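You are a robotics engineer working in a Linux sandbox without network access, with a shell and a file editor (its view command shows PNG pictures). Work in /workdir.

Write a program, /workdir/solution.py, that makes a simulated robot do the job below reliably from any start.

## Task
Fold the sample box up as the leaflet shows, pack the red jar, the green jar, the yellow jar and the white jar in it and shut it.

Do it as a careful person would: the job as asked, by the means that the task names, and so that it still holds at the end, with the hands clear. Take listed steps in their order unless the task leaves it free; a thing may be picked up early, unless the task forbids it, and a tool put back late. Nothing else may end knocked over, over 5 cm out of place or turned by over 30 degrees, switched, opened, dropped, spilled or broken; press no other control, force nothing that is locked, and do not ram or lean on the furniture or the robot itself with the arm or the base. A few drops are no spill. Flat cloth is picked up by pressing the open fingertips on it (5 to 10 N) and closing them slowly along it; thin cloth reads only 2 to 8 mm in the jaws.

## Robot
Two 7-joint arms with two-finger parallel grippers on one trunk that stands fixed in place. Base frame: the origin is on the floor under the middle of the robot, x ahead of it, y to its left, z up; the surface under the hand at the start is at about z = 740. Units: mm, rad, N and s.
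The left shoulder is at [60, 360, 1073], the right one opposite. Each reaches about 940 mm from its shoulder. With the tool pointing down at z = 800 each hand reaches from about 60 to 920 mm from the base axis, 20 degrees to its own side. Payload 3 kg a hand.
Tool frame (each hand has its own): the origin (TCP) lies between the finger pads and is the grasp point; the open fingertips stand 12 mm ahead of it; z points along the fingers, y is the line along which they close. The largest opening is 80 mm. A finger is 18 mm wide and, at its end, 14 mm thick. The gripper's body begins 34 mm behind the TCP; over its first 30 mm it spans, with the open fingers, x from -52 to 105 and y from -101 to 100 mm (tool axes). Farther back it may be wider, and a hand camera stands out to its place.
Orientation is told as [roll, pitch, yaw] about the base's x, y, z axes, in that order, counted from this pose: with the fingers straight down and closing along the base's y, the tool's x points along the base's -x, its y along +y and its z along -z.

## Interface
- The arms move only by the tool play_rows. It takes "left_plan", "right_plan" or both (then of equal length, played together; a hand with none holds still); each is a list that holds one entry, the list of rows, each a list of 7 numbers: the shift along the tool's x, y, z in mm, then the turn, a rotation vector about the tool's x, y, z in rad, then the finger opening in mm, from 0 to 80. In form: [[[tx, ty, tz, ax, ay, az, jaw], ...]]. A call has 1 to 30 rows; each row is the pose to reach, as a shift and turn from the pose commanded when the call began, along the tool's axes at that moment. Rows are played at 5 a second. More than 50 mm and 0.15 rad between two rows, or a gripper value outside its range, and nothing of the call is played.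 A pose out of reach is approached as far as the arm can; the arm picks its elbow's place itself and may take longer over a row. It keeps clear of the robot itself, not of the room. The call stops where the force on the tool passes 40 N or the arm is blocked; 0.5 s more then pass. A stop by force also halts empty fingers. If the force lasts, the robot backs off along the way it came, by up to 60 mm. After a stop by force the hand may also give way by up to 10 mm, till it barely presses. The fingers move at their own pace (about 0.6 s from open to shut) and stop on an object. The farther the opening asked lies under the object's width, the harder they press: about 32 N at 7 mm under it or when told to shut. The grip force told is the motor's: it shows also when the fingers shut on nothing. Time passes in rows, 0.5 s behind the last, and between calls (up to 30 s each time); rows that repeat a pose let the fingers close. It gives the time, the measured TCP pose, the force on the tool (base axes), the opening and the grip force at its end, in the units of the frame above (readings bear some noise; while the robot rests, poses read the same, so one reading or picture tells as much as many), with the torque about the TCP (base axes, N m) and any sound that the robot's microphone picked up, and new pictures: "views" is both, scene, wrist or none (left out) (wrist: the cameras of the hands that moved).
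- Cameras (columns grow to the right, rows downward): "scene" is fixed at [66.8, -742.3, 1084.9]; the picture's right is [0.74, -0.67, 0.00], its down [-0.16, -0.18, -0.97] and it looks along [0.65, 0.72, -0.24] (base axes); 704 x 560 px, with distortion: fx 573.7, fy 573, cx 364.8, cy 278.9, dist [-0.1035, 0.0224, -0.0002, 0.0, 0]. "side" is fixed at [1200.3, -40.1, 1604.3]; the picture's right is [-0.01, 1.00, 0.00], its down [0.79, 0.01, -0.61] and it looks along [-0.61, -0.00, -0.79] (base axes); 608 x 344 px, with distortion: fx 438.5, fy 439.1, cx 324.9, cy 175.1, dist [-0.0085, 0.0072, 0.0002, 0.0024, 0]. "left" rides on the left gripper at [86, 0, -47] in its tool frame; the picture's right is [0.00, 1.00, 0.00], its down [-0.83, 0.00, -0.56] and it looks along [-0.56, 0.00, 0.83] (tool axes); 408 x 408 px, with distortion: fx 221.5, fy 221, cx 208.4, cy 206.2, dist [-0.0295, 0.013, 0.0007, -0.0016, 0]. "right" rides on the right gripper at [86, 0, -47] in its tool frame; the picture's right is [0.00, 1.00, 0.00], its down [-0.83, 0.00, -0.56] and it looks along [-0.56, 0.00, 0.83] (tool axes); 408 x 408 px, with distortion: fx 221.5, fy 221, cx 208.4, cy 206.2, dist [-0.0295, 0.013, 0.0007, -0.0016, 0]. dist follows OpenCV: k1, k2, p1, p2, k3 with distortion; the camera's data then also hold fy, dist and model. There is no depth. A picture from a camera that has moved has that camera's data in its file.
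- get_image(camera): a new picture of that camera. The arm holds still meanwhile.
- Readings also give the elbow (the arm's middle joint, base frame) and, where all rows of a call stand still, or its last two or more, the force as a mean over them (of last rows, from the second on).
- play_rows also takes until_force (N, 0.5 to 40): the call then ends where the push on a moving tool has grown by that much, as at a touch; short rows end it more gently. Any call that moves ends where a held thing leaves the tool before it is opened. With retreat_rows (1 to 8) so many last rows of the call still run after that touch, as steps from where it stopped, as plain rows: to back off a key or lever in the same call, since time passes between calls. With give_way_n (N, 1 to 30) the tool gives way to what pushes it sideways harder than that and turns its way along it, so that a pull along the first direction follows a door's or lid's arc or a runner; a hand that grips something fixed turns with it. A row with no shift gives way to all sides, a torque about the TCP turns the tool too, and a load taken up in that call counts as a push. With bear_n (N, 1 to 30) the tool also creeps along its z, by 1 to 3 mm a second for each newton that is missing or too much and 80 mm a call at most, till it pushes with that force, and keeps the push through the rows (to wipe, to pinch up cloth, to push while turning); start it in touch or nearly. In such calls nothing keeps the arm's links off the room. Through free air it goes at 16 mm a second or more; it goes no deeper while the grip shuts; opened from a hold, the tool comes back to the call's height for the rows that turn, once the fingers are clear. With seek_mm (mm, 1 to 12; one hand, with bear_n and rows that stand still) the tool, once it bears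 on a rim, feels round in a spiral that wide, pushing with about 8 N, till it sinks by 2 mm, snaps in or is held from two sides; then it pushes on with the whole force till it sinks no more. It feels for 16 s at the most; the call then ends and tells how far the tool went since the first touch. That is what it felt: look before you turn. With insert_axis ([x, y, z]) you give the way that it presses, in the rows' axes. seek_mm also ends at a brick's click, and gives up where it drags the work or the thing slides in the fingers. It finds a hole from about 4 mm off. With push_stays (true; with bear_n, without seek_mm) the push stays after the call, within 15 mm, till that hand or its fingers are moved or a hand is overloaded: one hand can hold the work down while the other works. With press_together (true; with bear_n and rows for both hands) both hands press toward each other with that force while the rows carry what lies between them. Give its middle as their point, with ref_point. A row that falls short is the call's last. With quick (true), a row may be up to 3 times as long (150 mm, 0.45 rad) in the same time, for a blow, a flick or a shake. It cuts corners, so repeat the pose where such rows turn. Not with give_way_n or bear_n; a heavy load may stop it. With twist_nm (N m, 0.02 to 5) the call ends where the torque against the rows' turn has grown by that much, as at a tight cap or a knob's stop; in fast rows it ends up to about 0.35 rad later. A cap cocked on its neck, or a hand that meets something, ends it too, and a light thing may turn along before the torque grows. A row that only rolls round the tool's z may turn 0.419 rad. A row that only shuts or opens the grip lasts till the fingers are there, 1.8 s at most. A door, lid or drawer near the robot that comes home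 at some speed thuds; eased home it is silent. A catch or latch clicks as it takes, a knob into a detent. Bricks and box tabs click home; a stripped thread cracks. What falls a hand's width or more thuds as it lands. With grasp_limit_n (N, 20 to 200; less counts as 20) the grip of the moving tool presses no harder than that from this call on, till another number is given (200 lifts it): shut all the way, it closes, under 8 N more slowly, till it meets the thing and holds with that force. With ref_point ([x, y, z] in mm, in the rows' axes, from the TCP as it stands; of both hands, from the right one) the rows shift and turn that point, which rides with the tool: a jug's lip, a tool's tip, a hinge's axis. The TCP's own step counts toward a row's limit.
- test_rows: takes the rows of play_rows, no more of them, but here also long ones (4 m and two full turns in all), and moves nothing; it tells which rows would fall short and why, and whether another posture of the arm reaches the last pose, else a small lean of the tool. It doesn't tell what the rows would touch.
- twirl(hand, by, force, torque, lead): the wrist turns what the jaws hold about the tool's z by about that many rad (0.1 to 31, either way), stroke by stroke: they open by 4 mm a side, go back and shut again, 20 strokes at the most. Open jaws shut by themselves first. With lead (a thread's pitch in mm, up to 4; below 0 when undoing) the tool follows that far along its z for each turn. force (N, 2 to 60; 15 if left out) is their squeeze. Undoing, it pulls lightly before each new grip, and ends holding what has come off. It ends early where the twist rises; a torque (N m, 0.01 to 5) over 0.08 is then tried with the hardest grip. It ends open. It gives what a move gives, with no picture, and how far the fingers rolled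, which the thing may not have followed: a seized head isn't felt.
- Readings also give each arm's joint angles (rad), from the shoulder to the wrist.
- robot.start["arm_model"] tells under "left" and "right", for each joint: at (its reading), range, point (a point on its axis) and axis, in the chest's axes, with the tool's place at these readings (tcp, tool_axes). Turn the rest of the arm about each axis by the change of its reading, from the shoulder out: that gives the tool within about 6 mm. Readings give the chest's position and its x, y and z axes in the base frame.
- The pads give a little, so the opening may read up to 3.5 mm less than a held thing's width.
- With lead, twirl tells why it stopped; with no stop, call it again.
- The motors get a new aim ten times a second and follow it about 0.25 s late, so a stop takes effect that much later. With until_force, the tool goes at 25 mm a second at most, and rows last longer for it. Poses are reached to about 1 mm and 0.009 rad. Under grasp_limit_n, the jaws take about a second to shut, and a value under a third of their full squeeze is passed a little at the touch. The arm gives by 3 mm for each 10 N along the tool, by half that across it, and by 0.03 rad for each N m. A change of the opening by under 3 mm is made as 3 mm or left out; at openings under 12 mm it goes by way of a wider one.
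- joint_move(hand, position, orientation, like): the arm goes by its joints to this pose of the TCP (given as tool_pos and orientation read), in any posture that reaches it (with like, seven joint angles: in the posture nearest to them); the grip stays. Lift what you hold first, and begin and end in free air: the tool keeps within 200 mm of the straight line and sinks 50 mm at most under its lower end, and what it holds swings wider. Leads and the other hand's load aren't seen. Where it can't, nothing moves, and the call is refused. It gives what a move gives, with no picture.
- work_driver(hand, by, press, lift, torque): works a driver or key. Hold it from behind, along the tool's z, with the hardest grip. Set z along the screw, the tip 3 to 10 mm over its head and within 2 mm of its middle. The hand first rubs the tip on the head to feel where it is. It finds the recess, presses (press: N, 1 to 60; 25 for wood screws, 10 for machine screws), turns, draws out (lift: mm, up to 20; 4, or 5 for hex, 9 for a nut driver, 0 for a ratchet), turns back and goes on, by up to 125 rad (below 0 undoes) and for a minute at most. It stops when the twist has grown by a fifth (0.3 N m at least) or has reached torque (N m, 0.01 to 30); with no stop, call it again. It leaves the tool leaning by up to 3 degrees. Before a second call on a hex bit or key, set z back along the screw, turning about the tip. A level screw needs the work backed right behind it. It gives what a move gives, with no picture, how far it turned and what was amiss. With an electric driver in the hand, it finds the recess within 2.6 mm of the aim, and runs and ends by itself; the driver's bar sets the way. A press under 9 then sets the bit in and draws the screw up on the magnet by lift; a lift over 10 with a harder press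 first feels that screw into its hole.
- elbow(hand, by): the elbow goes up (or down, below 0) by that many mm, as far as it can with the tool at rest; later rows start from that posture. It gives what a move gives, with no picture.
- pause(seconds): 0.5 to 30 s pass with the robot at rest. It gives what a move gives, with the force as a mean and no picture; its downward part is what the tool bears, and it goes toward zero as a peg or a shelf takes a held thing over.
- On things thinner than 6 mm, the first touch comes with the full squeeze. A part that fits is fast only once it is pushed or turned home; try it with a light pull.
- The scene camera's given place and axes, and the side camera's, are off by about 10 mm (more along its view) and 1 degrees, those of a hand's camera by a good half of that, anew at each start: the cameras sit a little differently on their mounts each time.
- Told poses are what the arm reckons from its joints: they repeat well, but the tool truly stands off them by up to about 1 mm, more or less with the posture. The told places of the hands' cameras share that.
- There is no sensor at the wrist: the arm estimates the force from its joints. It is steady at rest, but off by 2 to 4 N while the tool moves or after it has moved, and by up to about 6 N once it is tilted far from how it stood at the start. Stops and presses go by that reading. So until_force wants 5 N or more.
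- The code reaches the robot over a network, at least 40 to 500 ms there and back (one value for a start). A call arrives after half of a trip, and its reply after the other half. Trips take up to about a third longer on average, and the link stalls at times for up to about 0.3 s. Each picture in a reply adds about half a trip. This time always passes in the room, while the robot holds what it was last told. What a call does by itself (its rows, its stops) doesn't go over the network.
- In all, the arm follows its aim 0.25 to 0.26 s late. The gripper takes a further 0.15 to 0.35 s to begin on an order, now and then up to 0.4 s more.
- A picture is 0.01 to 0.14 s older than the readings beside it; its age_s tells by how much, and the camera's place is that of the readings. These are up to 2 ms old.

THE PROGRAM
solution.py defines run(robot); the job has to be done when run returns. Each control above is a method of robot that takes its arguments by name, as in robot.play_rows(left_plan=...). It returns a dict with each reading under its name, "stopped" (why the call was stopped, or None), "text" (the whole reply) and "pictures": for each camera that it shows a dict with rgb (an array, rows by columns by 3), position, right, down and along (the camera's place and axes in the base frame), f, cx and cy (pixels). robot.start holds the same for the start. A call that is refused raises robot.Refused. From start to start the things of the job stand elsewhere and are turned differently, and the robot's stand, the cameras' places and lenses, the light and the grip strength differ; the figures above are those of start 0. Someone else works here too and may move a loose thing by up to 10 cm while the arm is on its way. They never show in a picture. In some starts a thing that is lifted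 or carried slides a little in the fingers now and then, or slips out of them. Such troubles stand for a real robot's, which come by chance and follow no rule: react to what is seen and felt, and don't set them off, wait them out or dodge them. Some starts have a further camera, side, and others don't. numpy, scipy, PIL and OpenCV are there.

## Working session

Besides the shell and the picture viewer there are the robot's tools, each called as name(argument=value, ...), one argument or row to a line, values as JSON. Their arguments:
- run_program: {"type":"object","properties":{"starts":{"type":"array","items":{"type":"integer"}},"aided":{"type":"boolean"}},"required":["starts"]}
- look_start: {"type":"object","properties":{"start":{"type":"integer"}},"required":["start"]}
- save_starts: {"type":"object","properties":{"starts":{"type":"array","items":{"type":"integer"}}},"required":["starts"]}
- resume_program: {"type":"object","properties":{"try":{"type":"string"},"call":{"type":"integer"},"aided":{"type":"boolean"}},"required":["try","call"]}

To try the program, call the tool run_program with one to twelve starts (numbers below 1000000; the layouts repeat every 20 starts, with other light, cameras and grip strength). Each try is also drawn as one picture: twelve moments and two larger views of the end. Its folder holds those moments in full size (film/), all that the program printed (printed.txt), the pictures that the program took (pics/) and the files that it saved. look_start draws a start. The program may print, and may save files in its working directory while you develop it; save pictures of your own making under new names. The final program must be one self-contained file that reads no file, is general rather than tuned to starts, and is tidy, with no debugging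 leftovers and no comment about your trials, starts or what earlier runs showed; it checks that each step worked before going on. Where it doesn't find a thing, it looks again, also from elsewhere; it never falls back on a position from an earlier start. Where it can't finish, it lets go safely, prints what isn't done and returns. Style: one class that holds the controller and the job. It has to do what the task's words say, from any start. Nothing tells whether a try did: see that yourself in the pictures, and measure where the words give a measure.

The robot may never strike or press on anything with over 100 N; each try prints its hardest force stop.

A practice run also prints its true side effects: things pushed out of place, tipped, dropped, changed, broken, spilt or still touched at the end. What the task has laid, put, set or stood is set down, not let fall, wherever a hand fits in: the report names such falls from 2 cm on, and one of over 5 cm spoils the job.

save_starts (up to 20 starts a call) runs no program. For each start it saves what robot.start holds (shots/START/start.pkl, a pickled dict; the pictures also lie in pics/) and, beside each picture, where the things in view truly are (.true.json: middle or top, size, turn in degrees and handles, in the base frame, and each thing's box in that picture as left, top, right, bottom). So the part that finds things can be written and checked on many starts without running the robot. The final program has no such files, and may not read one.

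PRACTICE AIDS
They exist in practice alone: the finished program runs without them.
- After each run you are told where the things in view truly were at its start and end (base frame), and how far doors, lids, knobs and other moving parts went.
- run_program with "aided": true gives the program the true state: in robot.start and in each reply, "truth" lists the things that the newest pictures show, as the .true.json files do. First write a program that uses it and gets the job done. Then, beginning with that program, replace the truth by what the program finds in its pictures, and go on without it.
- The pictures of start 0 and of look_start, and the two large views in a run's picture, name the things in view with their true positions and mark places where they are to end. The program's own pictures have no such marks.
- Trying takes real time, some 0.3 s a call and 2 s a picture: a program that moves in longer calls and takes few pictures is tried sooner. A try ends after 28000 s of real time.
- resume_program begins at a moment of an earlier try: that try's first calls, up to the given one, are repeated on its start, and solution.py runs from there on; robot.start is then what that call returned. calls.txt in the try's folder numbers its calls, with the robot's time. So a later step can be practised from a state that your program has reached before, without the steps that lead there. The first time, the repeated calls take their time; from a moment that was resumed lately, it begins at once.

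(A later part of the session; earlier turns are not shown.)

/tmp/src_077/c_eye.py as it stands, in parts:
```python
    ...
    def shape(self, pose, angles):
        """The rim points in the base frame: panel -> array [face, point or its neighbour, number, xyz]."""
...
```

View /workdir/runs/077_start71/film.png

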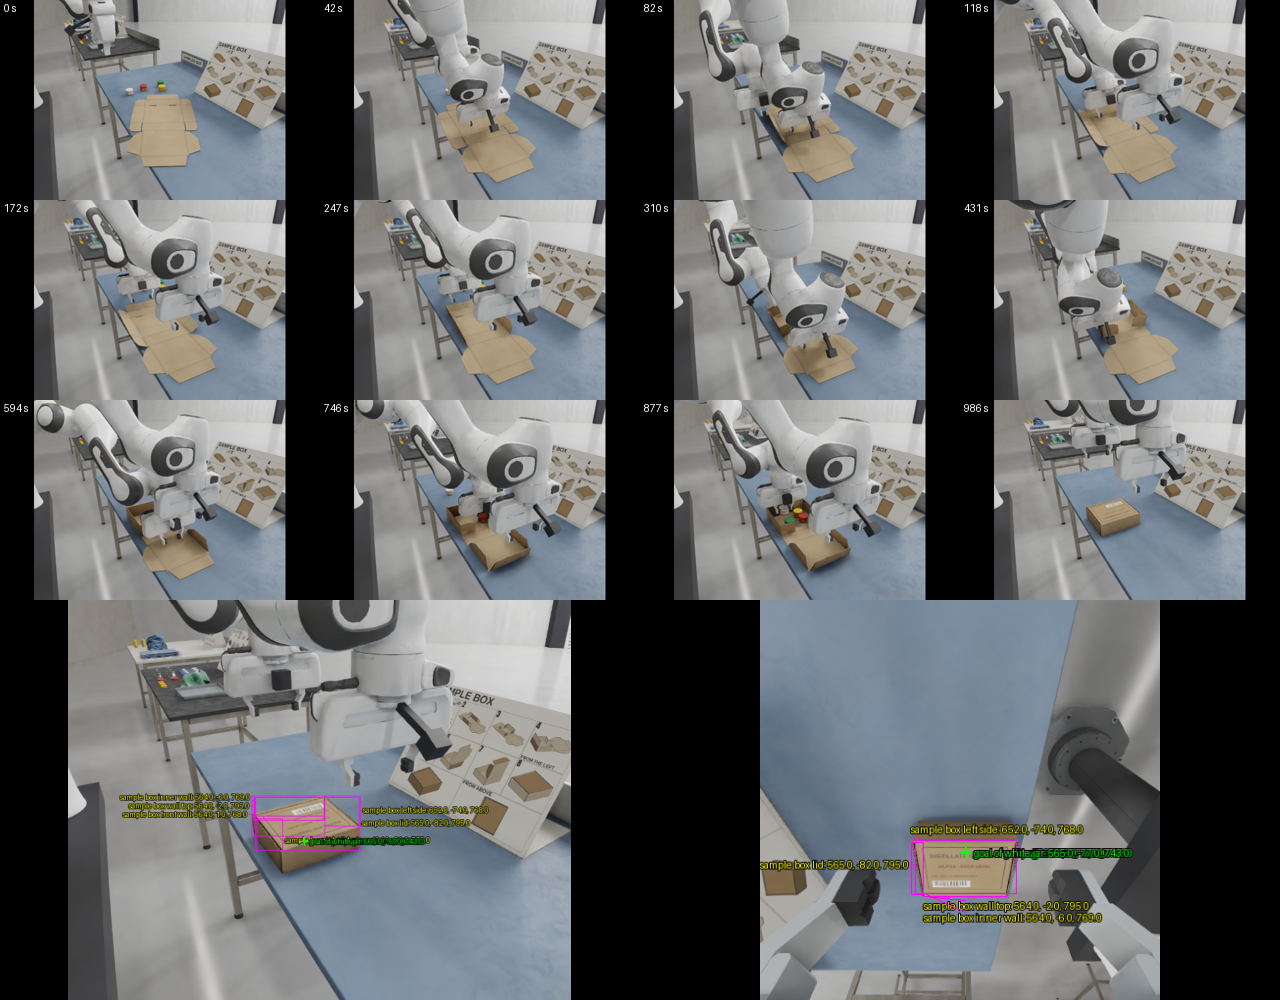

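```bash
cd /workdir; ls runs/077_start71 runs/077_start74; grep -n -i "limit\|40 N" runs/077_start71/calls.txt | cut -c1-400; head -5 runs/077_start71/calls.txt | cut -c1-300
```

```text
runs/077_start71:
calls.txt
film
film.png
pics
printed.txt
solution.py

runs/077_start74:
calls.txt
film
film.png
pics
printed.txt
solution.py
1 2.1 s play_rows
2 2.4 s get_image
3 2.7 s get_image
4 7.9 s play_rows
5 8.2 s get_image
```

run_program(
  starts=[75,76,77,78,79,80],
)

```text
start 75: the program ran to its end; ended at 1077 s after 484 calls; force stops 0; side effects: none; picture: runs/078_start75/film.png
truly, at the start (base frame, mm): sample box middle [579.0, -238.0, 741.0], turned -180.0 degrees; red jar middle [521.0, 209.0, 755.0], turned 123.0 degrees; sample box inside top [579.0, -240.0, 743.0], turned -180.0 degrees; green jar middle [452.0, 32.0, 755.0], turned 45.0 degrees; yellow jar middle [689.0, 46.0, 755.0], turned -128.0 degrees; white jar middle [623.0, 246.0, 755.0], turned -38.0 degrees; sample box right side middle [466.0, -239.0, 741.0], turned to -0.0 degrees (shut 90.0, open 0.0); sample box right front ear middle [465.0, -136.0, 741.0], turned to -0.0 degrees (shut 90.0, open 0.0); sample box right back ear middle [467.0, -341.0, 741.0], turned to 0.0 degrees (shut 90.0, open 0.0); sample box front wall middle [578.0, -135.0, 741.0], turned to -0.0 degrees (shut 90.0, open 0.0); sample box back wall middle [580.0, -341.0, 741.0], turned to -0.0 degrees (shut 90.0, open 0.0); sample box wall top middle [578.0, -105.0, 741.0], turned to -0.0 degrees (shut 90.0, open 0.0); sample box inner wall middle [577.0, -75.0, 741.0], turned to -0.0 degrees (shut 90.0, open 0.0); sample box right lid wing middle [478.0, -443.0, 741.0], turned to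 0.0 degrees (shut 90.0, open 0.0); sample box left side middle [692.0, -237.0, 741.0], turned to -0.0 degrees (shut 90.0, open 0.0); sample box lid middle [581.0, -439.0, 741.0], turned to 0.0 degrees (shut 90.0, open 0.0)
truly, at the end (base frame, mm): sample box middle [523.0, -118.0, 741.0], turned -179.0 degrees; red jar middle [556.0, -143.0, 758.0], turned 114.0 degrees; sample box inside top [523.0, -119.0, 743.0], turned -179.0 degrees; green jar middle [492.0, -144.0, 758.0], turned 36.0 degrees; yellow jar middle [555.0, -95.0, 758.0], turned -137.0 degrees; white jar middle [491.0, -95.0, 758.0], turned -47.0 degrees; sample box wall top middle [521.0, -44.0, 794.0], turned to 90.7 degrees (shut 90.0, open 0.0); sample box lid flap middle [522.0, -53.0, 774.0], turned to 87.7 degrees (shut 90.0, open 0.0); sample box front wall middle [521.0, -41.0, 768.0], turned to 89.5 degrees (shut 90.0, open 0.0); sample box inner wall middle [522.0, -48.0, 768.0], turned to 88.6 degrees (shut 90.0, open 0.0); sample box left front ear middle [579.0, -43.0, 768.0], turned to 89.6 degrees (shut 90.0, open 0.0); sample box lid middle [523.0, -125.0, 795.0], turned to 92.0 degrees (shut 90.0, open 0.0); sample box right front ear middle [464.0, -45.0, 768.0], turned to 89.6 degrees (shut 90.0, open 0.0); sample box left lid wing middle [604.0, -120.0, 775.0], turned to 91.4 degrees (shut 90.0, open 0.0); sample box right lid wing middle [442.0, -123.0, 775.0], turned to 93.2 degrees (shut 90.0, open 0.0); sample box left side middle [609.0, -116.0, 768.0], turned to 89.3 degrees (shut 90.0, open 0.0)
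truly, parts that move: sample box right side turns from 90 (shut) to 0 (open) degrees: -0 at the start, -0 to 133.5 on the way, 89.2 at the end; sample box right front ear turns from 90 (shut) to 0 (open) degrees: -0 at the start, -0 to 146.8 on the way, 89.6 at the end; sample box right back ear turns from 90 (shut) to 0 (open) degrees: 0 at the start, 0 to 149.8 on the way, 89.4 at the end; sample box front wall turns from 90 (shut) to 0 (open) degrees: -0 at the start, -0.7 to 90.9 on the way, 89.5 at the end; sample box back wall turns from 90 (shut) to 0 (open) degrees: -0 at the start, -2.7 to 90.5 on the way, 87.6 at the end; sample box wall top turns from 90 (shut) to 0 (open) degrees: -0 at the start, -0.4 to 96.9 on the way, 90.7 at the end; sample box inner wall turns from 90 (shut) to 0 (open) degrees: -0 at the start, -0 to 100.3 on the way, 88.6 at the end; sample box right lid wing turns from 90 (shut) to 0 (open) degrees: 0 at the start, 0 to 158 on the way, 93.2 at the end
The box is folded, packed and shut.

start 76: the program ran to its end; ended at 995 s after 469 calls; force stops 0; side effects: none; picture: runs/078_start76/film.png
truly, at the start (base frame, mm): sample box middle [620.0, -8.0, 741.0], turned 179.0 degrees; red jar middle [430.0, 247.0, 755.0], turned -174.0 degrees; sample box inside top [620.0, -10.0, 743.0], turned 179.0 degrees; green jar middle [505.0, 216.0, 755.0], turned -179.0 degrees; yellow jar middle [624.0, 235.0, 755.0], turned -15.0 degrees; white jar middle [727.0, 222.0, 755.0], turned 96.0 degrees; box leaflet middle [876.0, -179.0, 873.0], turned -86.0 degrees; sample box left back ear middle [732.0, -112.0, 741.0], turned to 0.0 degrees (shut 90.0, open 0.0); sample box back wall middle [619.0, -111.0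, 741.0], turned to -0.0 degrees (shut 90.0, open 0.0); sample box left lid wing middle [720.0, -214.0, 741.0], turned to 0.0 degrees (shut 90.0, open 0.0); sample box lid middle [617.0, -209.0, 741.0], turned to 0.0 degrees (shut 90.0, open 0.0); sample box left side middle [733.0, -10.0, 741.0], turned to -0.0 degrees (shut 90.0, open 0.0); sample box right back ear middle [506.0, -109.0, 741.0], turned to 0.0 degrees (shut 90.0, open 0.0); sample box right lid wing middle [515.0, -211.0, 741.0], turned to 0.0 degrees (shut 90.0, open 0.0); sample box lid flap middle [616.0, -303.0, 741.0], turned to 0.0 degrees (shut 90.0, open 0.0); sample box right side middle [507.0, -7.0, 741.0], turned to -0.0 degrees (shut 90.0, open 0.0)
truly, at the end (base frame, mm): sample box middle [526.0, -59.0, 741.0], turned 178.0 degrees; red jar middle [558.0, -85.0, 758.0], turned 175.0 degrees; sample box inside top [526.0, -61.0, 743.0], turned 178.0 degrees; green jar middle [494.0, -83.0, 758.0], turned 169.0 degrees; yellow jar middle [560.0, -38.0, 758.0], turned -26.0 degrees; white jar middle [496.0, -35.0, 758.0], turned 84.0 degrees; sample box wall top middle [528.0, 15.0, 795.0], turned to 89.9 degrees (shut 90.0, open 0.0); sample box lid flap middle [528.0, 6.0, 774.0], turned to 87.8 degrees (shut 90.0, open 0.0); sample box front wall middle [528.0, 18.0, 768.0], turned to 89.5 degrees (shut 90.0, open 0.0); sample box inner wall middle [528.0, 11.0, 768.0], turned to 89.3 degrees (shut 90.0, open 0.0); sample box left front ear middle [586.0, 13.0, 768.0], turned to 89.6 degrees (shut 90.0, open 0.0); sample box right front ear middle [471.0, 16.0, 768.0], turned to 89.6 degrees (shut 90.0, open 0.0); sample box lid middle [526.0, -66.0, 795.0], turned to 91.9 degrees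 (shut 90.0, open 0.0); sample box left lid wing middle [607.0, -65.0, 775.0], turned to 93.1 degrees (shut 90.0, open 0.0); sample box right lid wing middle [444.0, -60.0, 775.0], turned to 90.6 degrees (shut 90.0, open 0.0); sample box left side middle [613.0, -61.0, 768.0], turned to 89.3 degrees (shut 90.0, open 0.0)
truly, parts that move: sample box left back ear turns from 90 (shut) to 0 (open) degrees: 0 at the start, 0 to 147.2 on the way, 89.4 at the end; sample box back wall turns from 90 (shut) to 0 (open) degrees: -0 at the start, -0.4 to 90.5 on the way, 87.6 at the end; sample box left lid wing turns from 90 (shut) to 0 (open) degrees: 0 at the start, 0 to 157.9 on the way, 93.1 at the end; sample box lid turns from 90 (shut) to 0 (open) degrees: 0 at the start, -0.2 to 91.9 on the way, 91.9 at the end; sample box left side turns from 90 (shut) to 0 (open) degrees: -0 at the start, -0 to 134.2 on the way, 89.3 at the end; sample box right back ear turns from 90 (shut) to 0 (open) degrees: 0 at the start, 0 to 148.4 on the way, 89.4 at the end; sample box right lid wing turns from 90 (shut) to 0 (open) degrees: 0 at the start, 0 to 153.7 on the way, 90.6 at the end; sample box lid flap turns from 90 (shut) to 0 (open) degrees: 0 at the start, 0 to 123.4 on the way, 87.8 at the end
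The box is folded, packed and shut.

start 77: the program ran to its end; ended at 935 s after 479 calls; force stops 0; side effects: none; picture: runs/078_start77/film.png
truly, at the start (base frame, mm): sample box middle [560.0, -90.0, 741.0], turned 154.0 degrees; red jar middle [567.0, 169.0, 755.0], turned 91.0 degrees; sample box inside top [559.0, -92.0, 743.0], turned 154.0 degrees; green jar middle [521.0, 234.0, 755.0], turned 144.0 degrees; yellow jar middle [723.0, 218.0, 755.0], turned 31.0 degrees; white jar middle [614.0, 331.0, 755.0], turned 17.0 degrees; sample box back wall middle [515.0, -183.0, 741.0], turned to -0.0 degrees (shut 90.0, open 0.0); sample box left back ear middle [616.0, -232.0, 741.0], turned to 0.0 degrees (shut 90.0, open 0.0); sample box left side middle [662.0, -140.0, 741.0], turned to -0.0 degrees (shut 90.0, open 0.0); sample box lid middle [471.0, -271.0, 741.0], turned to -0.0 degrees (shut 90.0, open 0.0); sample box right back ear middle [413.0, -133.0, 741.0], turned to 0.0 degrees (shut 90.0, open 0.0); sample box right side middle [458.0, -41.0, 741.0], turned to -0.0 degrees (shut 90.0, open 0.0); sample box left lid wing middle [562.0, -319.0, 741.0], turned to 0.0 degrees (shut 90.0, open 0.0); sample box front wall middle [605.0, 2.0, 741.0], turned to -0.0 degrees (shut 90.0, open 0.0); sample box right lid wing middle [378.0, -229.0, 741.0], turned to 0.0 degrees (shut 90.0, open 0.0); sample box left front ear middle [707.0, -48.0, 741.0], turned to -0.0 degrees (shut 90.0, open 0.0)
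truly, at the end (base frame, mm): sample box middle [521.0, -96.0, 741.0], turned -180.0 degrees; red jar middle [553.0, -121.0, 758.0], turned 88.0 degrees; sample box inside top [521.0, -98.0, 743.0], turned -180.0 degrees; green jar middle [488.0, -122.0, 758.0], turned 135.0 degrees; yellow jar middle [552.0, -73.0, 758.0], turned 21.0 degrees; white jar middle [488.0, -73.0, 758.0], turned 8.0 degrees; sample box wall top middle [520.0, -22.0, 794.0], turned to 90.8 degrees (shut 90.0, open 0.0); sample box lid flap middle [520.0, -31.0, 775.0], turned to 88.0 degrees (shut 90.0, open 0.0); sample box front wall middle [520.0, -19.0, 768.0], turned to 89.5 degrees (shut 90.0, open 0.0); sample box inner wall middle [520.0, -26.0, 768.0], turned to 88.5 degrees (shut 90.0, open 0.0); sample box lid middle [521.0, -103.0, 796.0], turned to 91.6 degrees (shut 90.0, open 0.0); sample box left front ear middle [578.0, -22.0, 768.0], turned to 89.6 degrees (shut 90.0, open 0.0); sample box right front ear middle [463.0, -23.0, 768.0], turned to 89.6 degrees (shut 90.0, open 0.0); sample box left lid wing middle [602.0, -99.0, 775.0], turned to 92.2 degrees (shut 90.0, open 0.0); sample box right lid wing middle [439.0, -100.0, 775.0], turned to 92.1 degrees (shut 90.0, open 0.0); sample box left side middle [607.0, -95.0, 768.0], turned to 89.2 degrees (shut 90.0, open 0.0)
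truly, parts that move: sample box back wall turns from 90 (shut) to 0 (open) degrees: -0 at the start, -0.4 to 90.5 on the way, 87.6 at the end; sample box left back ear turns from 90 (shut) to 0 (open) degrees: 0 at the start, -0.9 to 145.6 on the way, 89.4 at the end; sample box left side turns from 90 (shut) to 0 (open) degrees: -0 at the start, -0 to 135 on the way, 89.2 at the end; sample box lid turns from 90 (shut) to 0 (open) degrees: -0 at the start, -0.2 to 91.6 on the way, 91.6 at the end; sample box right back ear turns from 90 (shut) to 0 (open) degrees: 0 at the start, 0 to 148.3 on the way, 89.4 at the end; sample box right side turns from 90 (shut) to 0 (open) degrees: -0 at the start, -0 to 132.6 on the way, 89.2 at the end; sample box left lid wing turns from 90 (shut) to 0 (open) degrees: 0 at the start, 0 to 156.4 on the way, 92.2 at the end; sample box front wall turns from 90 (shut) to 0 (open) degrees: -0 at the start, -0 to 91 on the way, 89.5 at the end
The box is folded, packed and shut.

start 78: the program ran to its end; ended at 976 s after 534 calls; force stops 0; side effects: none; picture: runs/078_start78/film.png
truly, at the start (base frame, mm): sample box middle [508.0, -195.0, 741.0], turned -166.0 degrees; red jar middle [603.0, 18.0, 755.0], turned 92.0 degrees; sample box inside top [508.0, -197.0, 743.0], turned -166.0 degrees; green jar middle [465.0, 111.0, 755.0], turned 153.0 degrees; yellow jar middle [397.0, 77.0, 755.0], turned -147.0 degrees; white jar middle [544.0, 174.0, 755.0], turned -174.0 degrees; sample box back wall middle [533.0, -295.0, 741.0], turned to -0.0 degrees (shut 90.0, open 0.0); sample box right side middle [398.0, -222.0, 741.0], turned to -0.0 degrees (shut 90.0, open 0.0); sample box front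 wall middle [483.0, -95.0, 741.0], turned to -0.0 degrees (shut 90.0, open 0.0); sample box left side middle [618.0, -168.0, 741.0], turned to -0.0 degrees (shut 90.0, open 0.0); sample box right back ear middle [423.0, -322.0, 741.0], turned to 0.0 degrees (shut 90.0, open 0.0); sample box wall top middle [476.0, -66.0, 741.0], turned to -0.0 degrees (shut 90.0, open 0.0); sample box right front ear middle [374.0, -123.0, 741.0], turned to -0.0 degrees (shut 90.0, open 0.0); sample box left back ear middle [642.0, -267.0, 741.0], turned to 0.0 degrees (shut 90.0, open 0.0); sample box left front ear middle [593.0, -68.0, 741.0], turned to -0.0 degrees (shut 90.0, open 0.0); sample box inner wall middle [469.0, -37.0, 741.0], turned to -0.0 degrees (shut 90.0, open 0.0)
truly, at the end (base frame, mm): sample box middle [521.0, -115.0, 741.0], turned -180.0 degrees; red jar middle [554.0, -142.0, 758.0], turned 82.0 degrees; sample box inside top [521.0, -117.0, 743.0], turned -180.0 degrees; green jar middle [489.0, -141.0, 758.0], turned 163.0 degrees; yellow jar middle [553.0, -92.0, 758.0], turned -157.0 degrees; white jar middle [489.0, -93.0, 758.0], turned 177.0 degrees; sample box wall top middle [521.0, -42.0, 795.0], turned to 90.4 degrees (shut 90.0, open 0.0); sample box front wall middle [521.0, -38.0, 768.0], turned to 89.5 degrees (shut 90.0, open 0.0); sample box lid flap middle [521.0, -50.0, 771.0], turned to 86.8 degrees (shut 90.0, open 0.0); sample box inner wall middle [521.0, -45.0, 768.0], turned to 88.9 degrees (shut 90.0, open 0.0); sample box left front ear middle [578.0, -42.0, 768.0], turned to 89.6 degrees (shut 90.0, open 0.0); sample box right front ear middle [464.0, -42.0, 768.0], turned to 89.6 degrees (shut 90.0, open 0.0); sample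 box lid middle [521.0, -122.0, 794.0], turned to 93.0 degrees (shut 90.0, open 0.0); sample box right lid wing middle [440.0, -119.0, 773.0], turned to 92.6 degrees (shut 90.0, open 0.0); sample box left lid wing middle [603.0, -119.0, 773.0], turned to 89.8 degrees (shut 90.0, open 0.0); sample box left side middle [608.0, -115.0, 768.0], turned to 89.4 degrees (shut 90.0, open 0.0)
truly, parts that move: sample box back wall turns from 90 (shut) to 0 (open) degrees: -0 at the start, -1.7 to 90.5 on the way, 87.7 at the end; sample box right side turns from 90 (shut) to 0 (open) degrees: -0 at the start, -0 to 131.1 on the way, 89.2 at the end; sample box front wall turns from 90 (shut) to 0 (open) degrees: -0 at the start, -0.4 to 91 on the way, 89.5 at the end; sample box left side turns from 90 (shut) to 0 (open) degrees: -0 at the start, -0 to 133.8 on the way, 89.4 at the end; sample box right back ear turns from 90 (shut) to 0 (open) degrees: 0 at the start, 0 to 149.6 on the way, 89.5 at the end; sample box wall top turns from 90 (shut) to 0 (open) degrees: -0 at the start, -0.4 to 97.2 on the way, 90.4 at the end; sample box right front ear turns from 90 (shut) to 0 (open) degrees: -0 at the start, -0 to 148.6 on the way, 89.6 at the end; sample box left back ear turns from 90 (shut) to 0 (open) degrees: 0 at the start, 0 to 148.4 on the way, 89.5 at the end
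The box is folded, packed and shut.

start 79: the program ran to its end; ended at 900 s after 465 calls; force stops 1, the hardest at 40 N; side effects: none; picture: runs/078_start79/film.png
truly, at the start (base frame, mm): sample box middle [477.0, -69.0, 741.0], turned -172.0 degrees; red jar middle [452.0, 228.0, 755.0], turned -72.0 degrees; sample box inside top [478.0, -71.0, 743.0], turned -172.0 degrees; green jar middle [672.0, 105.0, 755.0], turned 103.0 degrees; yellow jar middle [520.0, 205.0, 755.0], turned -167.0 degrees; white jar middle [558.0, 311.0, 755.0], turned -156.0 degrees; sample box left back ear middle [603.0, -156.0, 741.0], turned to 0.0 degrees (shut 90.0, open 0.0); box leaflet middle [852.0, -63.0, 873.0], turned -79.0 degrees; sample box left side middle [590.0, -54.0, 741.0], turned to -0.0 degrees (shut 90.0, open 0.0); sample box left lid wing middle [606.0, -258.0, 741.0], turned to 0.0 degrees (shut 90.0, open 0.0); sample box back wall middle [491.0, -171.0, 741.0], turned to -0.0 degrees (shut 90.0, open 0.0); sample box lid middle [504.0, -268.0, 741.0], turned to 0.0 degrees (shut 90.0, open 0.0); sample box left front ear middle [576.0, 48.0, 741.0], turned to -0.0 degrees (shut 90.0, open 0.0); sample box inner wall middle [456.0, 92.0, 741.0], turned to -0.0 degrees (shut 90.0, open 0.0); sample box front wall middle [464.0, 34.0, 741.0], turned to -0.0 degrees (shut 90.0, open 0.0); sample box wall top middle [460.0, 63.0, 741.0], turned to -0.0 degrees (shut 90.0, open 0.0)
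truly, at the end (base frame, mm): sample box middle [522.0, -115.0, 741.0], turned -179.0 degrees; red jar middle [554.0, -141.0, 758.0], turned -92.0 degrees; sample box inside top [522.0, -117.0, 743.0], turned -179.0 degrees; green jar middle [490.0, -143.0, 758.0], turned 94.0 degrees; yellow jar middle [553.0, -93.0, 758.0], turned -176.0 degrees; sample box wall top middle [520.0, -42.0, 795.0], turned to 89.6 degrees (shut 90.0, open 0.0); sample box lid flap middle [520.0, -50.0, 776.0], turned to 88.6 degrees (shut 90.0, open 0.0); sample box front wall middle [520.0, -38.0, 768.0], turned to 89.5 degrees (shut 90.0, open 0.0); sample box inner wall middle [520.0, -46.0, 768.0], turned to 89.6 degrees (shut 90.0, open 0.0); sample box lid middle [522.0, -123.0, 796.0], turned to 90.9 degrees (shut 90.0, open 0.0); sample box left front ear middle [578.0, -41.0, 768.0], turned to 89.6 degrees (shut 90.0, open 0.0); sample box right front ear middle [463.0, -43.0, 768.0], turned to 89.6 degrees (shut 90.0, open 0.0); sample box left lid wing middle [603.0, -117.0, 776.0], turned to 91.9 degrees (shut 90.0, open 0.0); sample box right lid wing middle [440.0, -120.0, 776.0], turned to 92.4 degrees (shut 90.0, open 0.0); sample box left side middle [608.0, -114.0, 768.0], turned to 89.2 degrees (shut 90.0, open 0.0); sample box right side middle [435.0, -117.0, 768.0], turned to 89.2 degrees (shut 90.0, open 0.0)
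truly, parts that move: sample box left back ear turns from 90 (shut) to 0 (open) degrees: 0 at the start, 0 to 146.9 on the way, 89.4 at the end; sample box left side turns from 90 (shut) to 0 (open) degrees: -0 at the start, -0 to 134.2 on the way, 89.2 at the end; sample box left lid wing turns from 90 (shut) to 0 (open) degrees: 0 at the start, 0 to 155.9 on the way, 91.9 at the end; sample box back wall turns from 90 (shut) to 0 (open) degrees: -0 at the start, -1.4 to 90.5 on the way, 87.5 at the end; sample box lid turns from 90 (shut) to 0 (open) degrees: 0 at the start, -0.2 to 91.2 on the way, 90.9 at the end; sample box left front ear turns from 90 (shut) to 0 (open) degrees: -0 at the start, -0 to 147.3 on the way, 89.6 at the end; sample box inner wall turns from 90 (shut) to 0 (open) degrees: -0 at the start, -1.1 to 103.7 on the way, 89.6 at the end; sample box front wall turns from 90 (shut) to 0 (open) degrees: -0 at the start, -0.6 to 91 on the way, 89.5 at the end
The box is folded, packed and shut.

start 80: the program ran to its end; ended at 935 s after 496 calls; force stops 0; side effects: none; picture: runs/078_start80/film.png
truly, at the start (base frame, mm): sample box middle [608.0, -133.0, 741.0], turned -158.0 degrees; red jar middle [810.0, 186.0, 755.0], turned 52.0 degrees; sample box inside top [609.0, -135.0, 743.0], turned -158.0 degrees; green jar middle [599.0, 134.0, 755.0], turned -159.0 degrees; yellow jar middle [646.0, 256.0, 755.0], turned 173.0 degrees; white jar middle [767.0, 67.0, 755.0], turned -64.0 degrees; sample box back wall middle [647.0, -229.0, 741.0], turned to -0.0 degrees (shut 90.0, open 0.0); sample box left back ear middle [751.0, -186.0, 741.0], turned to 0.0 degrees (shut 90.0, open 0.0); sample box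 left side middle [713.0, -91.0, 741.0], turned to -0.0 degrees (shut 90.0, open 0.0); sample box right back ear middle [542.0, -270.0, 741.0], turned to 0.0 degrees (shut 90.0, open 0.0); sample box right side middle [503.0, -175.0, 741.0], turned to -0.0 degrees (shut 90.0, open 0.0); sample box lid middle [683.0, -320.0, 741.0], turned to 0.0 degrees (shut 90.0, open 0.0); sample box inner wall middle [548.0, 18.0, 741.0], turned to -0.0 degrees (shut 90.0, open 0.0); sample box front wall middle [570.0, -37.0, 741.0], turned to -0.0 degrees (shut 90.0, open 0.0); sample box left lid wing middle [779.0, -285.0, 741.0], turned to 0.0 degrees (shut 90.0, open 0.0); sample box right lid wing middle [590.0, -361.0, 741.0], turned to 0.0 degrees (shut 90.0, open 0.0)
truly, at the end (base frame, mm): sample box middle [566.0, -73.0, 741.0], turned -179.0 degrees; red jar middle [599.0, -99.0, 758.0], turned 42.0 degrees; sample box inside top [566.0, -75.0, 743.0], turned -179.0 degrees; green jar middle [535.0, -99.0, 758.0], turned -172.0 degrees; yellow jar middle [599.0, -51.0, 758.0], turned 164.0 degrees; white jar middle [535.0, -51.0, 758.0], turned -74.0 degrees; sample box wall top middle [565.0, 0.0, 795.0], turned to 89.0 degrees (shut 90.0, open 0.0); sample box lid flap middle [565.0, -8.0, 773.0], turned to 87.8 degrees (shut 90.0, open 0.0); sample box front wall middle [565.0, 3.0, 768.0], turned to 89.5 degrees (shut 90.0, open 0.0); sample box inner wall middle [565.0, -4.0, 768.0], turned to 90.2 degrees (shut 90.0, open 0.0); sample box left front ear middle [622.0, 1.0, 768.0], turned to 89.6 degrees (shut 90.0, open 0.0); sample box right front ear middle [507.0, -1.0, 768.0], turned to 89.6 degrees (shut 90.0, open 0.0); sample box lid middle [566.0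, -80.0, 795.0], turned to 91.9 degrees (shut 90.0, open 0.0); sample box left lid wing middle [647.0, -76.0, 775.0], turned to 92.5 degrees (shut 90.0, open 0.0); sample box right lid wing middle [484.0, -78.0, 775.0], turned to 91.8 degrees (shut 90.0, open 0.0); sample box left side middle [652.0, -72.0, 768.0], turned to 89.3 degrees (shut 90.0, open 0.0)
truly, parts that move: sample box back wall turns from 90 (shut) to 0 (open) degrees: -0 at the start, -1.9 to 90.5 on the way, 87.7 at the end; sample box left back ear turns from 90 (shut) to 0 (open) degrees: 0 at the start, 0 to 146.4 on the way, 89.5 at the end; sample box left side turns from 90 (shut) to 0 (open) degrees: -0 at the start, -0 to 134.3 on the way, 89.3 at the end; sample box right back ear turns from 90 (shut) to 0 (open) degrees: 0 at the start, -0.1 to 148.7 on the way, 89.5 at the end; sample box right side turns from 90 (shut) to 0 (open) degrees: -0 at the start, -0 to 134.3 on the way, 89.1 at the end; sample box lid turns from 90 (shut) to 0 (open) degrees: 0 at the start, -0.2 to 91.9 on the way, 91.9 at the end; sample box inner wall turns from 90 (shut) to 0 (open) degrees: -0 at the start, -1.6 to 106.4 on the way, 90.2 at the end; sample box front wall turns from 90 (shut) to 0 (open) degrees: -0 at the start, -0.8 to 91 on the way, 89.5 at the end
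roll the front wall over the ears: the front wall has stayed on the table
The box is folded, packed and shut.
```

View /workdir/runs/078_start79/film.png

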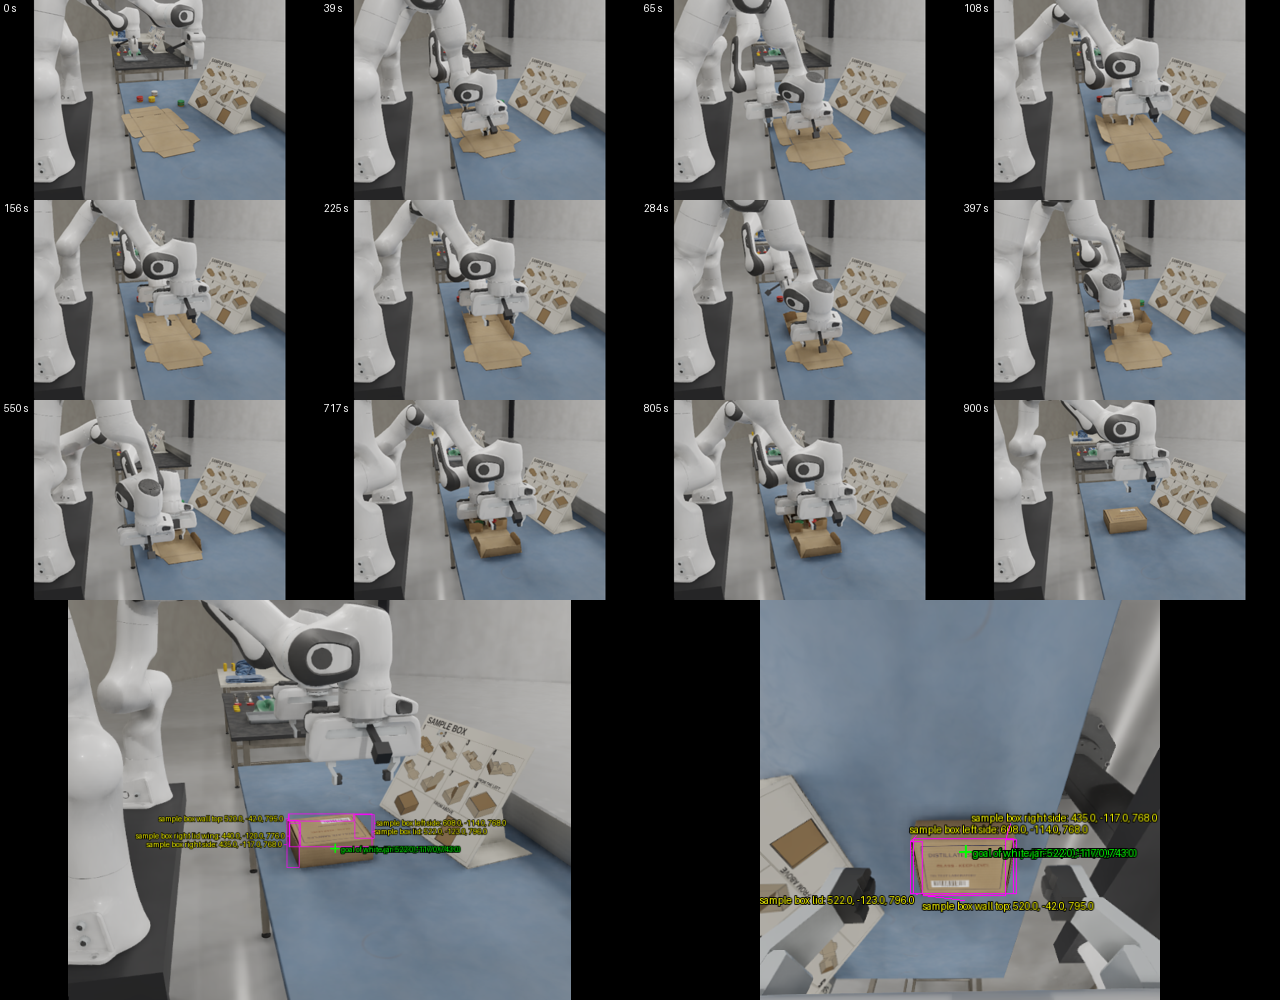

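```bash
cd /workdir && ls runs/078_start79/pics | grep png | tail -20; ls runs/078_start79/film; cat runs/078_start79/printed.txt; tail -75 runs/078_start79/calls.txt | tr '\n' ';'
```

```text
408_right.png
410_left.png
413_left.png
415_left.png
430_left.png
431_right.png
433_left.png
436_left.png
438_left.png
453_left.png
454_right.png
456_left.png
459_left.png
461_left.png
476_left.png
477_right.png
479_left.png
483_left.png
517_left.png
518_right.png
00_0s.png
01_39s.png
02_65s.png
03_108s.png
04_156s.png
05_225s.png
06_284s.png
07_397s.png
08_550s.png
09_717s.png
10_805s.png
11_900s.png
The box is folded, packed and shut.
391 741.7 s play_rows;392 743.6 s play_rows;393 747.4 s play_rows;394 754.0 s play_rows;395 760.6 s play_rows;396 761.5 s play_rows;397 762.3 s play_rows;398 764.5 s play_rows;399 766.0 s play_rows;400 767.0 s play_rows;401 768.5 s play_rows;402 769.5 s elbow;403 769.6 s get_image;404 769.8 s get_image;405 771.8 s play_rows;406 771.9 s get_image;407 773.3 s play_rows;408 777.4 s play_rows;409 777.5 s get_image;410 779.2 s play_rows;411 779.4 s get_image;412 780.5 s play_rows;413 785.5 s play_rows;414 787.3 s play_rows;415 792.0 s play_rows;416 798.6 s play_rows;417 805.2 s play_rows;418 806.0 s play_rows;419 806.9 s play_rows;420 808.9 s play_rows;421 810.3 s play_rows;422 811.4 s play_rows;423 812.8 s play_rows;424 813.7 s elbow;425 813.8 s get_image;426 814.0 s get_image;427 816.0 s play_rows;428 816.1 s get_image;429 818.2 s play_rows;430 821.5 s joint_move;431 823.4 s play_rows;432 823.6 s get_image;433 824.6 s play_rows;434 827.3 s play_rows;435 828.7 s play_rows;436 830.3 s play_rows;437 833.3 s play_rows;438 835.0 s play_rows;439 836.8 s play_rows;440 840.6 s play_rows;441 846.2 s pause;442 848.9 s play_rows;443 850.9 s play_rows;444 851.9 s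 play_rows;445 853.4 s play_rows;446 856.2 s play_rows;447 860.3 s play_rows;448 862.1 s play_rows;449 864.3 s play_rows;450 866.5 s play_rows;451 867.5 s play_rows;452 869.4 s play_rows;453 871.8 s play_rows;454 874.2 s play_rows;455 877.4 s play_rows;456 879.5 s play_rows;457 880.5 s play_rows;458 886.1 s pause;459 890.1 s play_rows;460 892.0 s play_rows;461 893.0 s play_rows;462 896.1 s joint_move;463 899.4 s play_rows;464 899.5 s get_image;465 899.7 s get_image;
```

View /workdir/runs/078_start79/pics/479_left.png

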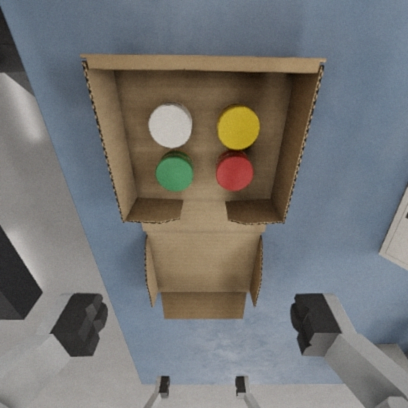

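View /workdir/runs/078_start79/pics/483_left.png

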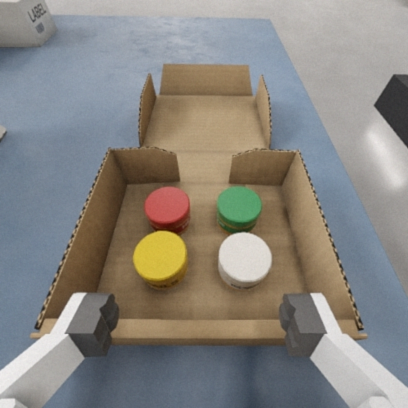

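```bash
cd /workdir && cmp solution.py runs/078_start79/solution.py && cmp solution.py runs/077_start69/solution.py && echo same; grep -n "#" solution.py | cut -c1-170; grep -c "^class " solution.py
```

```text
same
16:TABLE = 740.0                       # height of the table top
17:CARD = 3.0                          # thickness of the card
18:WALL = 56.0                         # height of the rolled front wall
20:GRASP = 24.0                        # height at which a jar is held
24:END = {'left': -1, 'right': 1}      # the end of the box, along its Y, that is each hand's own
27:AROUND = np.stack(np.meshgrid(*[np.arange(-45, 46.0)] * 2, indexing='ij'), -1)      # a fine map around a jar
49:# Tool orientations with the fingers down, named by the side on which the hand's camera sits.
53:NEUTRAL = np.diag([-1.0, 1.0, -1.0])        # what the robot tells as orientation [0, 0, 0]
54:TIP = vec(0, 0, 12)                         # the fingertips' middle in the tool frame
55:CAMERA = vec(86, 0, -47)                    # the hand camera's place in the tool frame
97:    CELL = 4.0      # grain of the table's map
105:        self.carried = None                                 # the jar in the left hand
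106:        self.holder = None                                  # the hand that holds the box,
107:        self.held_at, self.push = np.zeros(3), 0            # where it stood last, and how hard it bears down
108:        self.mount = {hand: np.zeros(6) for hand in HANDS}  # each camera's shift and turn off its told place
111:        self.bare = np.zeros(self.cells.shape[:2], bool)    # where the table's top has been seen
112:        self.covered = self.bare.copy()                     # where the box or a jar has stood
114:        self.pose = vec(550, -120, 180)                     # the box's x, y and yaw; only a place to begin looking
116:        self.farther = dict.fromkeys(PANELS, 0)             # how much more than usual each panel needs bending
117:        self.jars = {}                                      # each jar's place,
118:        self.axis = dict.fromkeys(JARS, Z)                  # and the way from its foot to its cap
121:    # ------------------------------------------------------------------ moving the arms
184:        short = re.search(r'out of reach.*?row (\d+)', reply['text'])      # a row that falls short ends the call, too
217:                self.press(self.holder)         # an overload of either hand ends the holding hand's push
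332:    # ------------------------------------------------------------------ pictures
352:        amber = (tint > 0.25) & (greenish > 0.02) & (greenish < 0.35 * tint - 0.052)      # the jars' glass
386:    # ------------------------------------------------------------------ the box's shape
410:                angle = angles['inner' if name == 'top' else name]      # the wall's narrow top takes half of the roll
535:    # ------------------------------------------------------------------ the table and the jars
610:            clear = match > (0.7 if name == 'white' else 0.55)      # the floor and the leaflet are white, too
641:    # ------------------------------------------------------------------ looking
708:    # ------------------------------------------------------------------ placing the box
787:        way += np.clip(way * 0.3, (-5, -2, -1), (2, 2, 1))      # the arms and the pads give a little
789:        with contextlib.suppress(RuntimeError):                 # if the fingertips judder, see how far the box came
794:    # ------------------------------------------------------------------ folding one panel
803:        sag, ride = 0.4 * (outward[0] > 0), 1.0 * (outward[0] < 0)      # an arm sags reaching out and rides up drawing in
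830:        self.farther[name] += 5 * (start > 48)      # it has been bent before and has sprung back too far
865:    # ------------------------------------------------------------------ the leaflet's steps
1000:            for _ in range(4):              # the tabs may catch on the floor; each new pinch lets them ride on
1013:                self.go('left', self.at((0, -74, -2), NEAR), step=0.6, rest=10)     # the palm levels the wall's top
1066:    # ------------------------------------------------------------------ the jars
1177:        first, last = (24, -46) if sign > 0 else (46, -24)      # the camera keeps the hand from leaning far to its side
1210:        self.go('right', self.at((0, 315, 140), BACK))      # out of the left forearm's way
1212:        if tool[2, 2] > -0.997:         # held aslant, far out: bring it nearer and take it anew
1225:    # ------------------------------------------------------------------ shutting the lid
1276:        back = min(start[0] + (130 - start.sum()) / 1.75, 90)       # both creases give under one finger
1306:        tool = lean(0, -70) @ BACK      # nearly level, so that the lid can come down over the hand
1331:    # ------------------------------------------------------------------ the job
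1341:        sides = (('near', 1, 'left'), ('far', -1, 'right'))      # with the hand whose arm keeps clear of the other there
1
```

```bash
cd /workdir && ls *.png dev/*.png /tmp/*leaf* 2>/dev/null | head -20; find . -iname "*leaf*" | head; ls | head -30
```

```text
dev
pics
runs
shots
solution.py
src
start0
```

```bash
cd /workdir && python3 - <<'E'
import cv2,glob,numpy as np
fs=['runs/077_start71/film/00_0s.png']+glob.glob('runs/077_start71/film/11_*.png')
im=cv2.imread(fs[0]); print(im.shape)
h,w=im.shape[:2]
c=im[int(h*0.18):int(h*0.66),int(w*0.62):]
cv2.imwrite('/tmp/leaf_check.png',cv2.resize(c,None,fx=4,fy=4,interpolation=cv2.INTER_CUBIC))
E
```

```text
(400, 640, 3)
```

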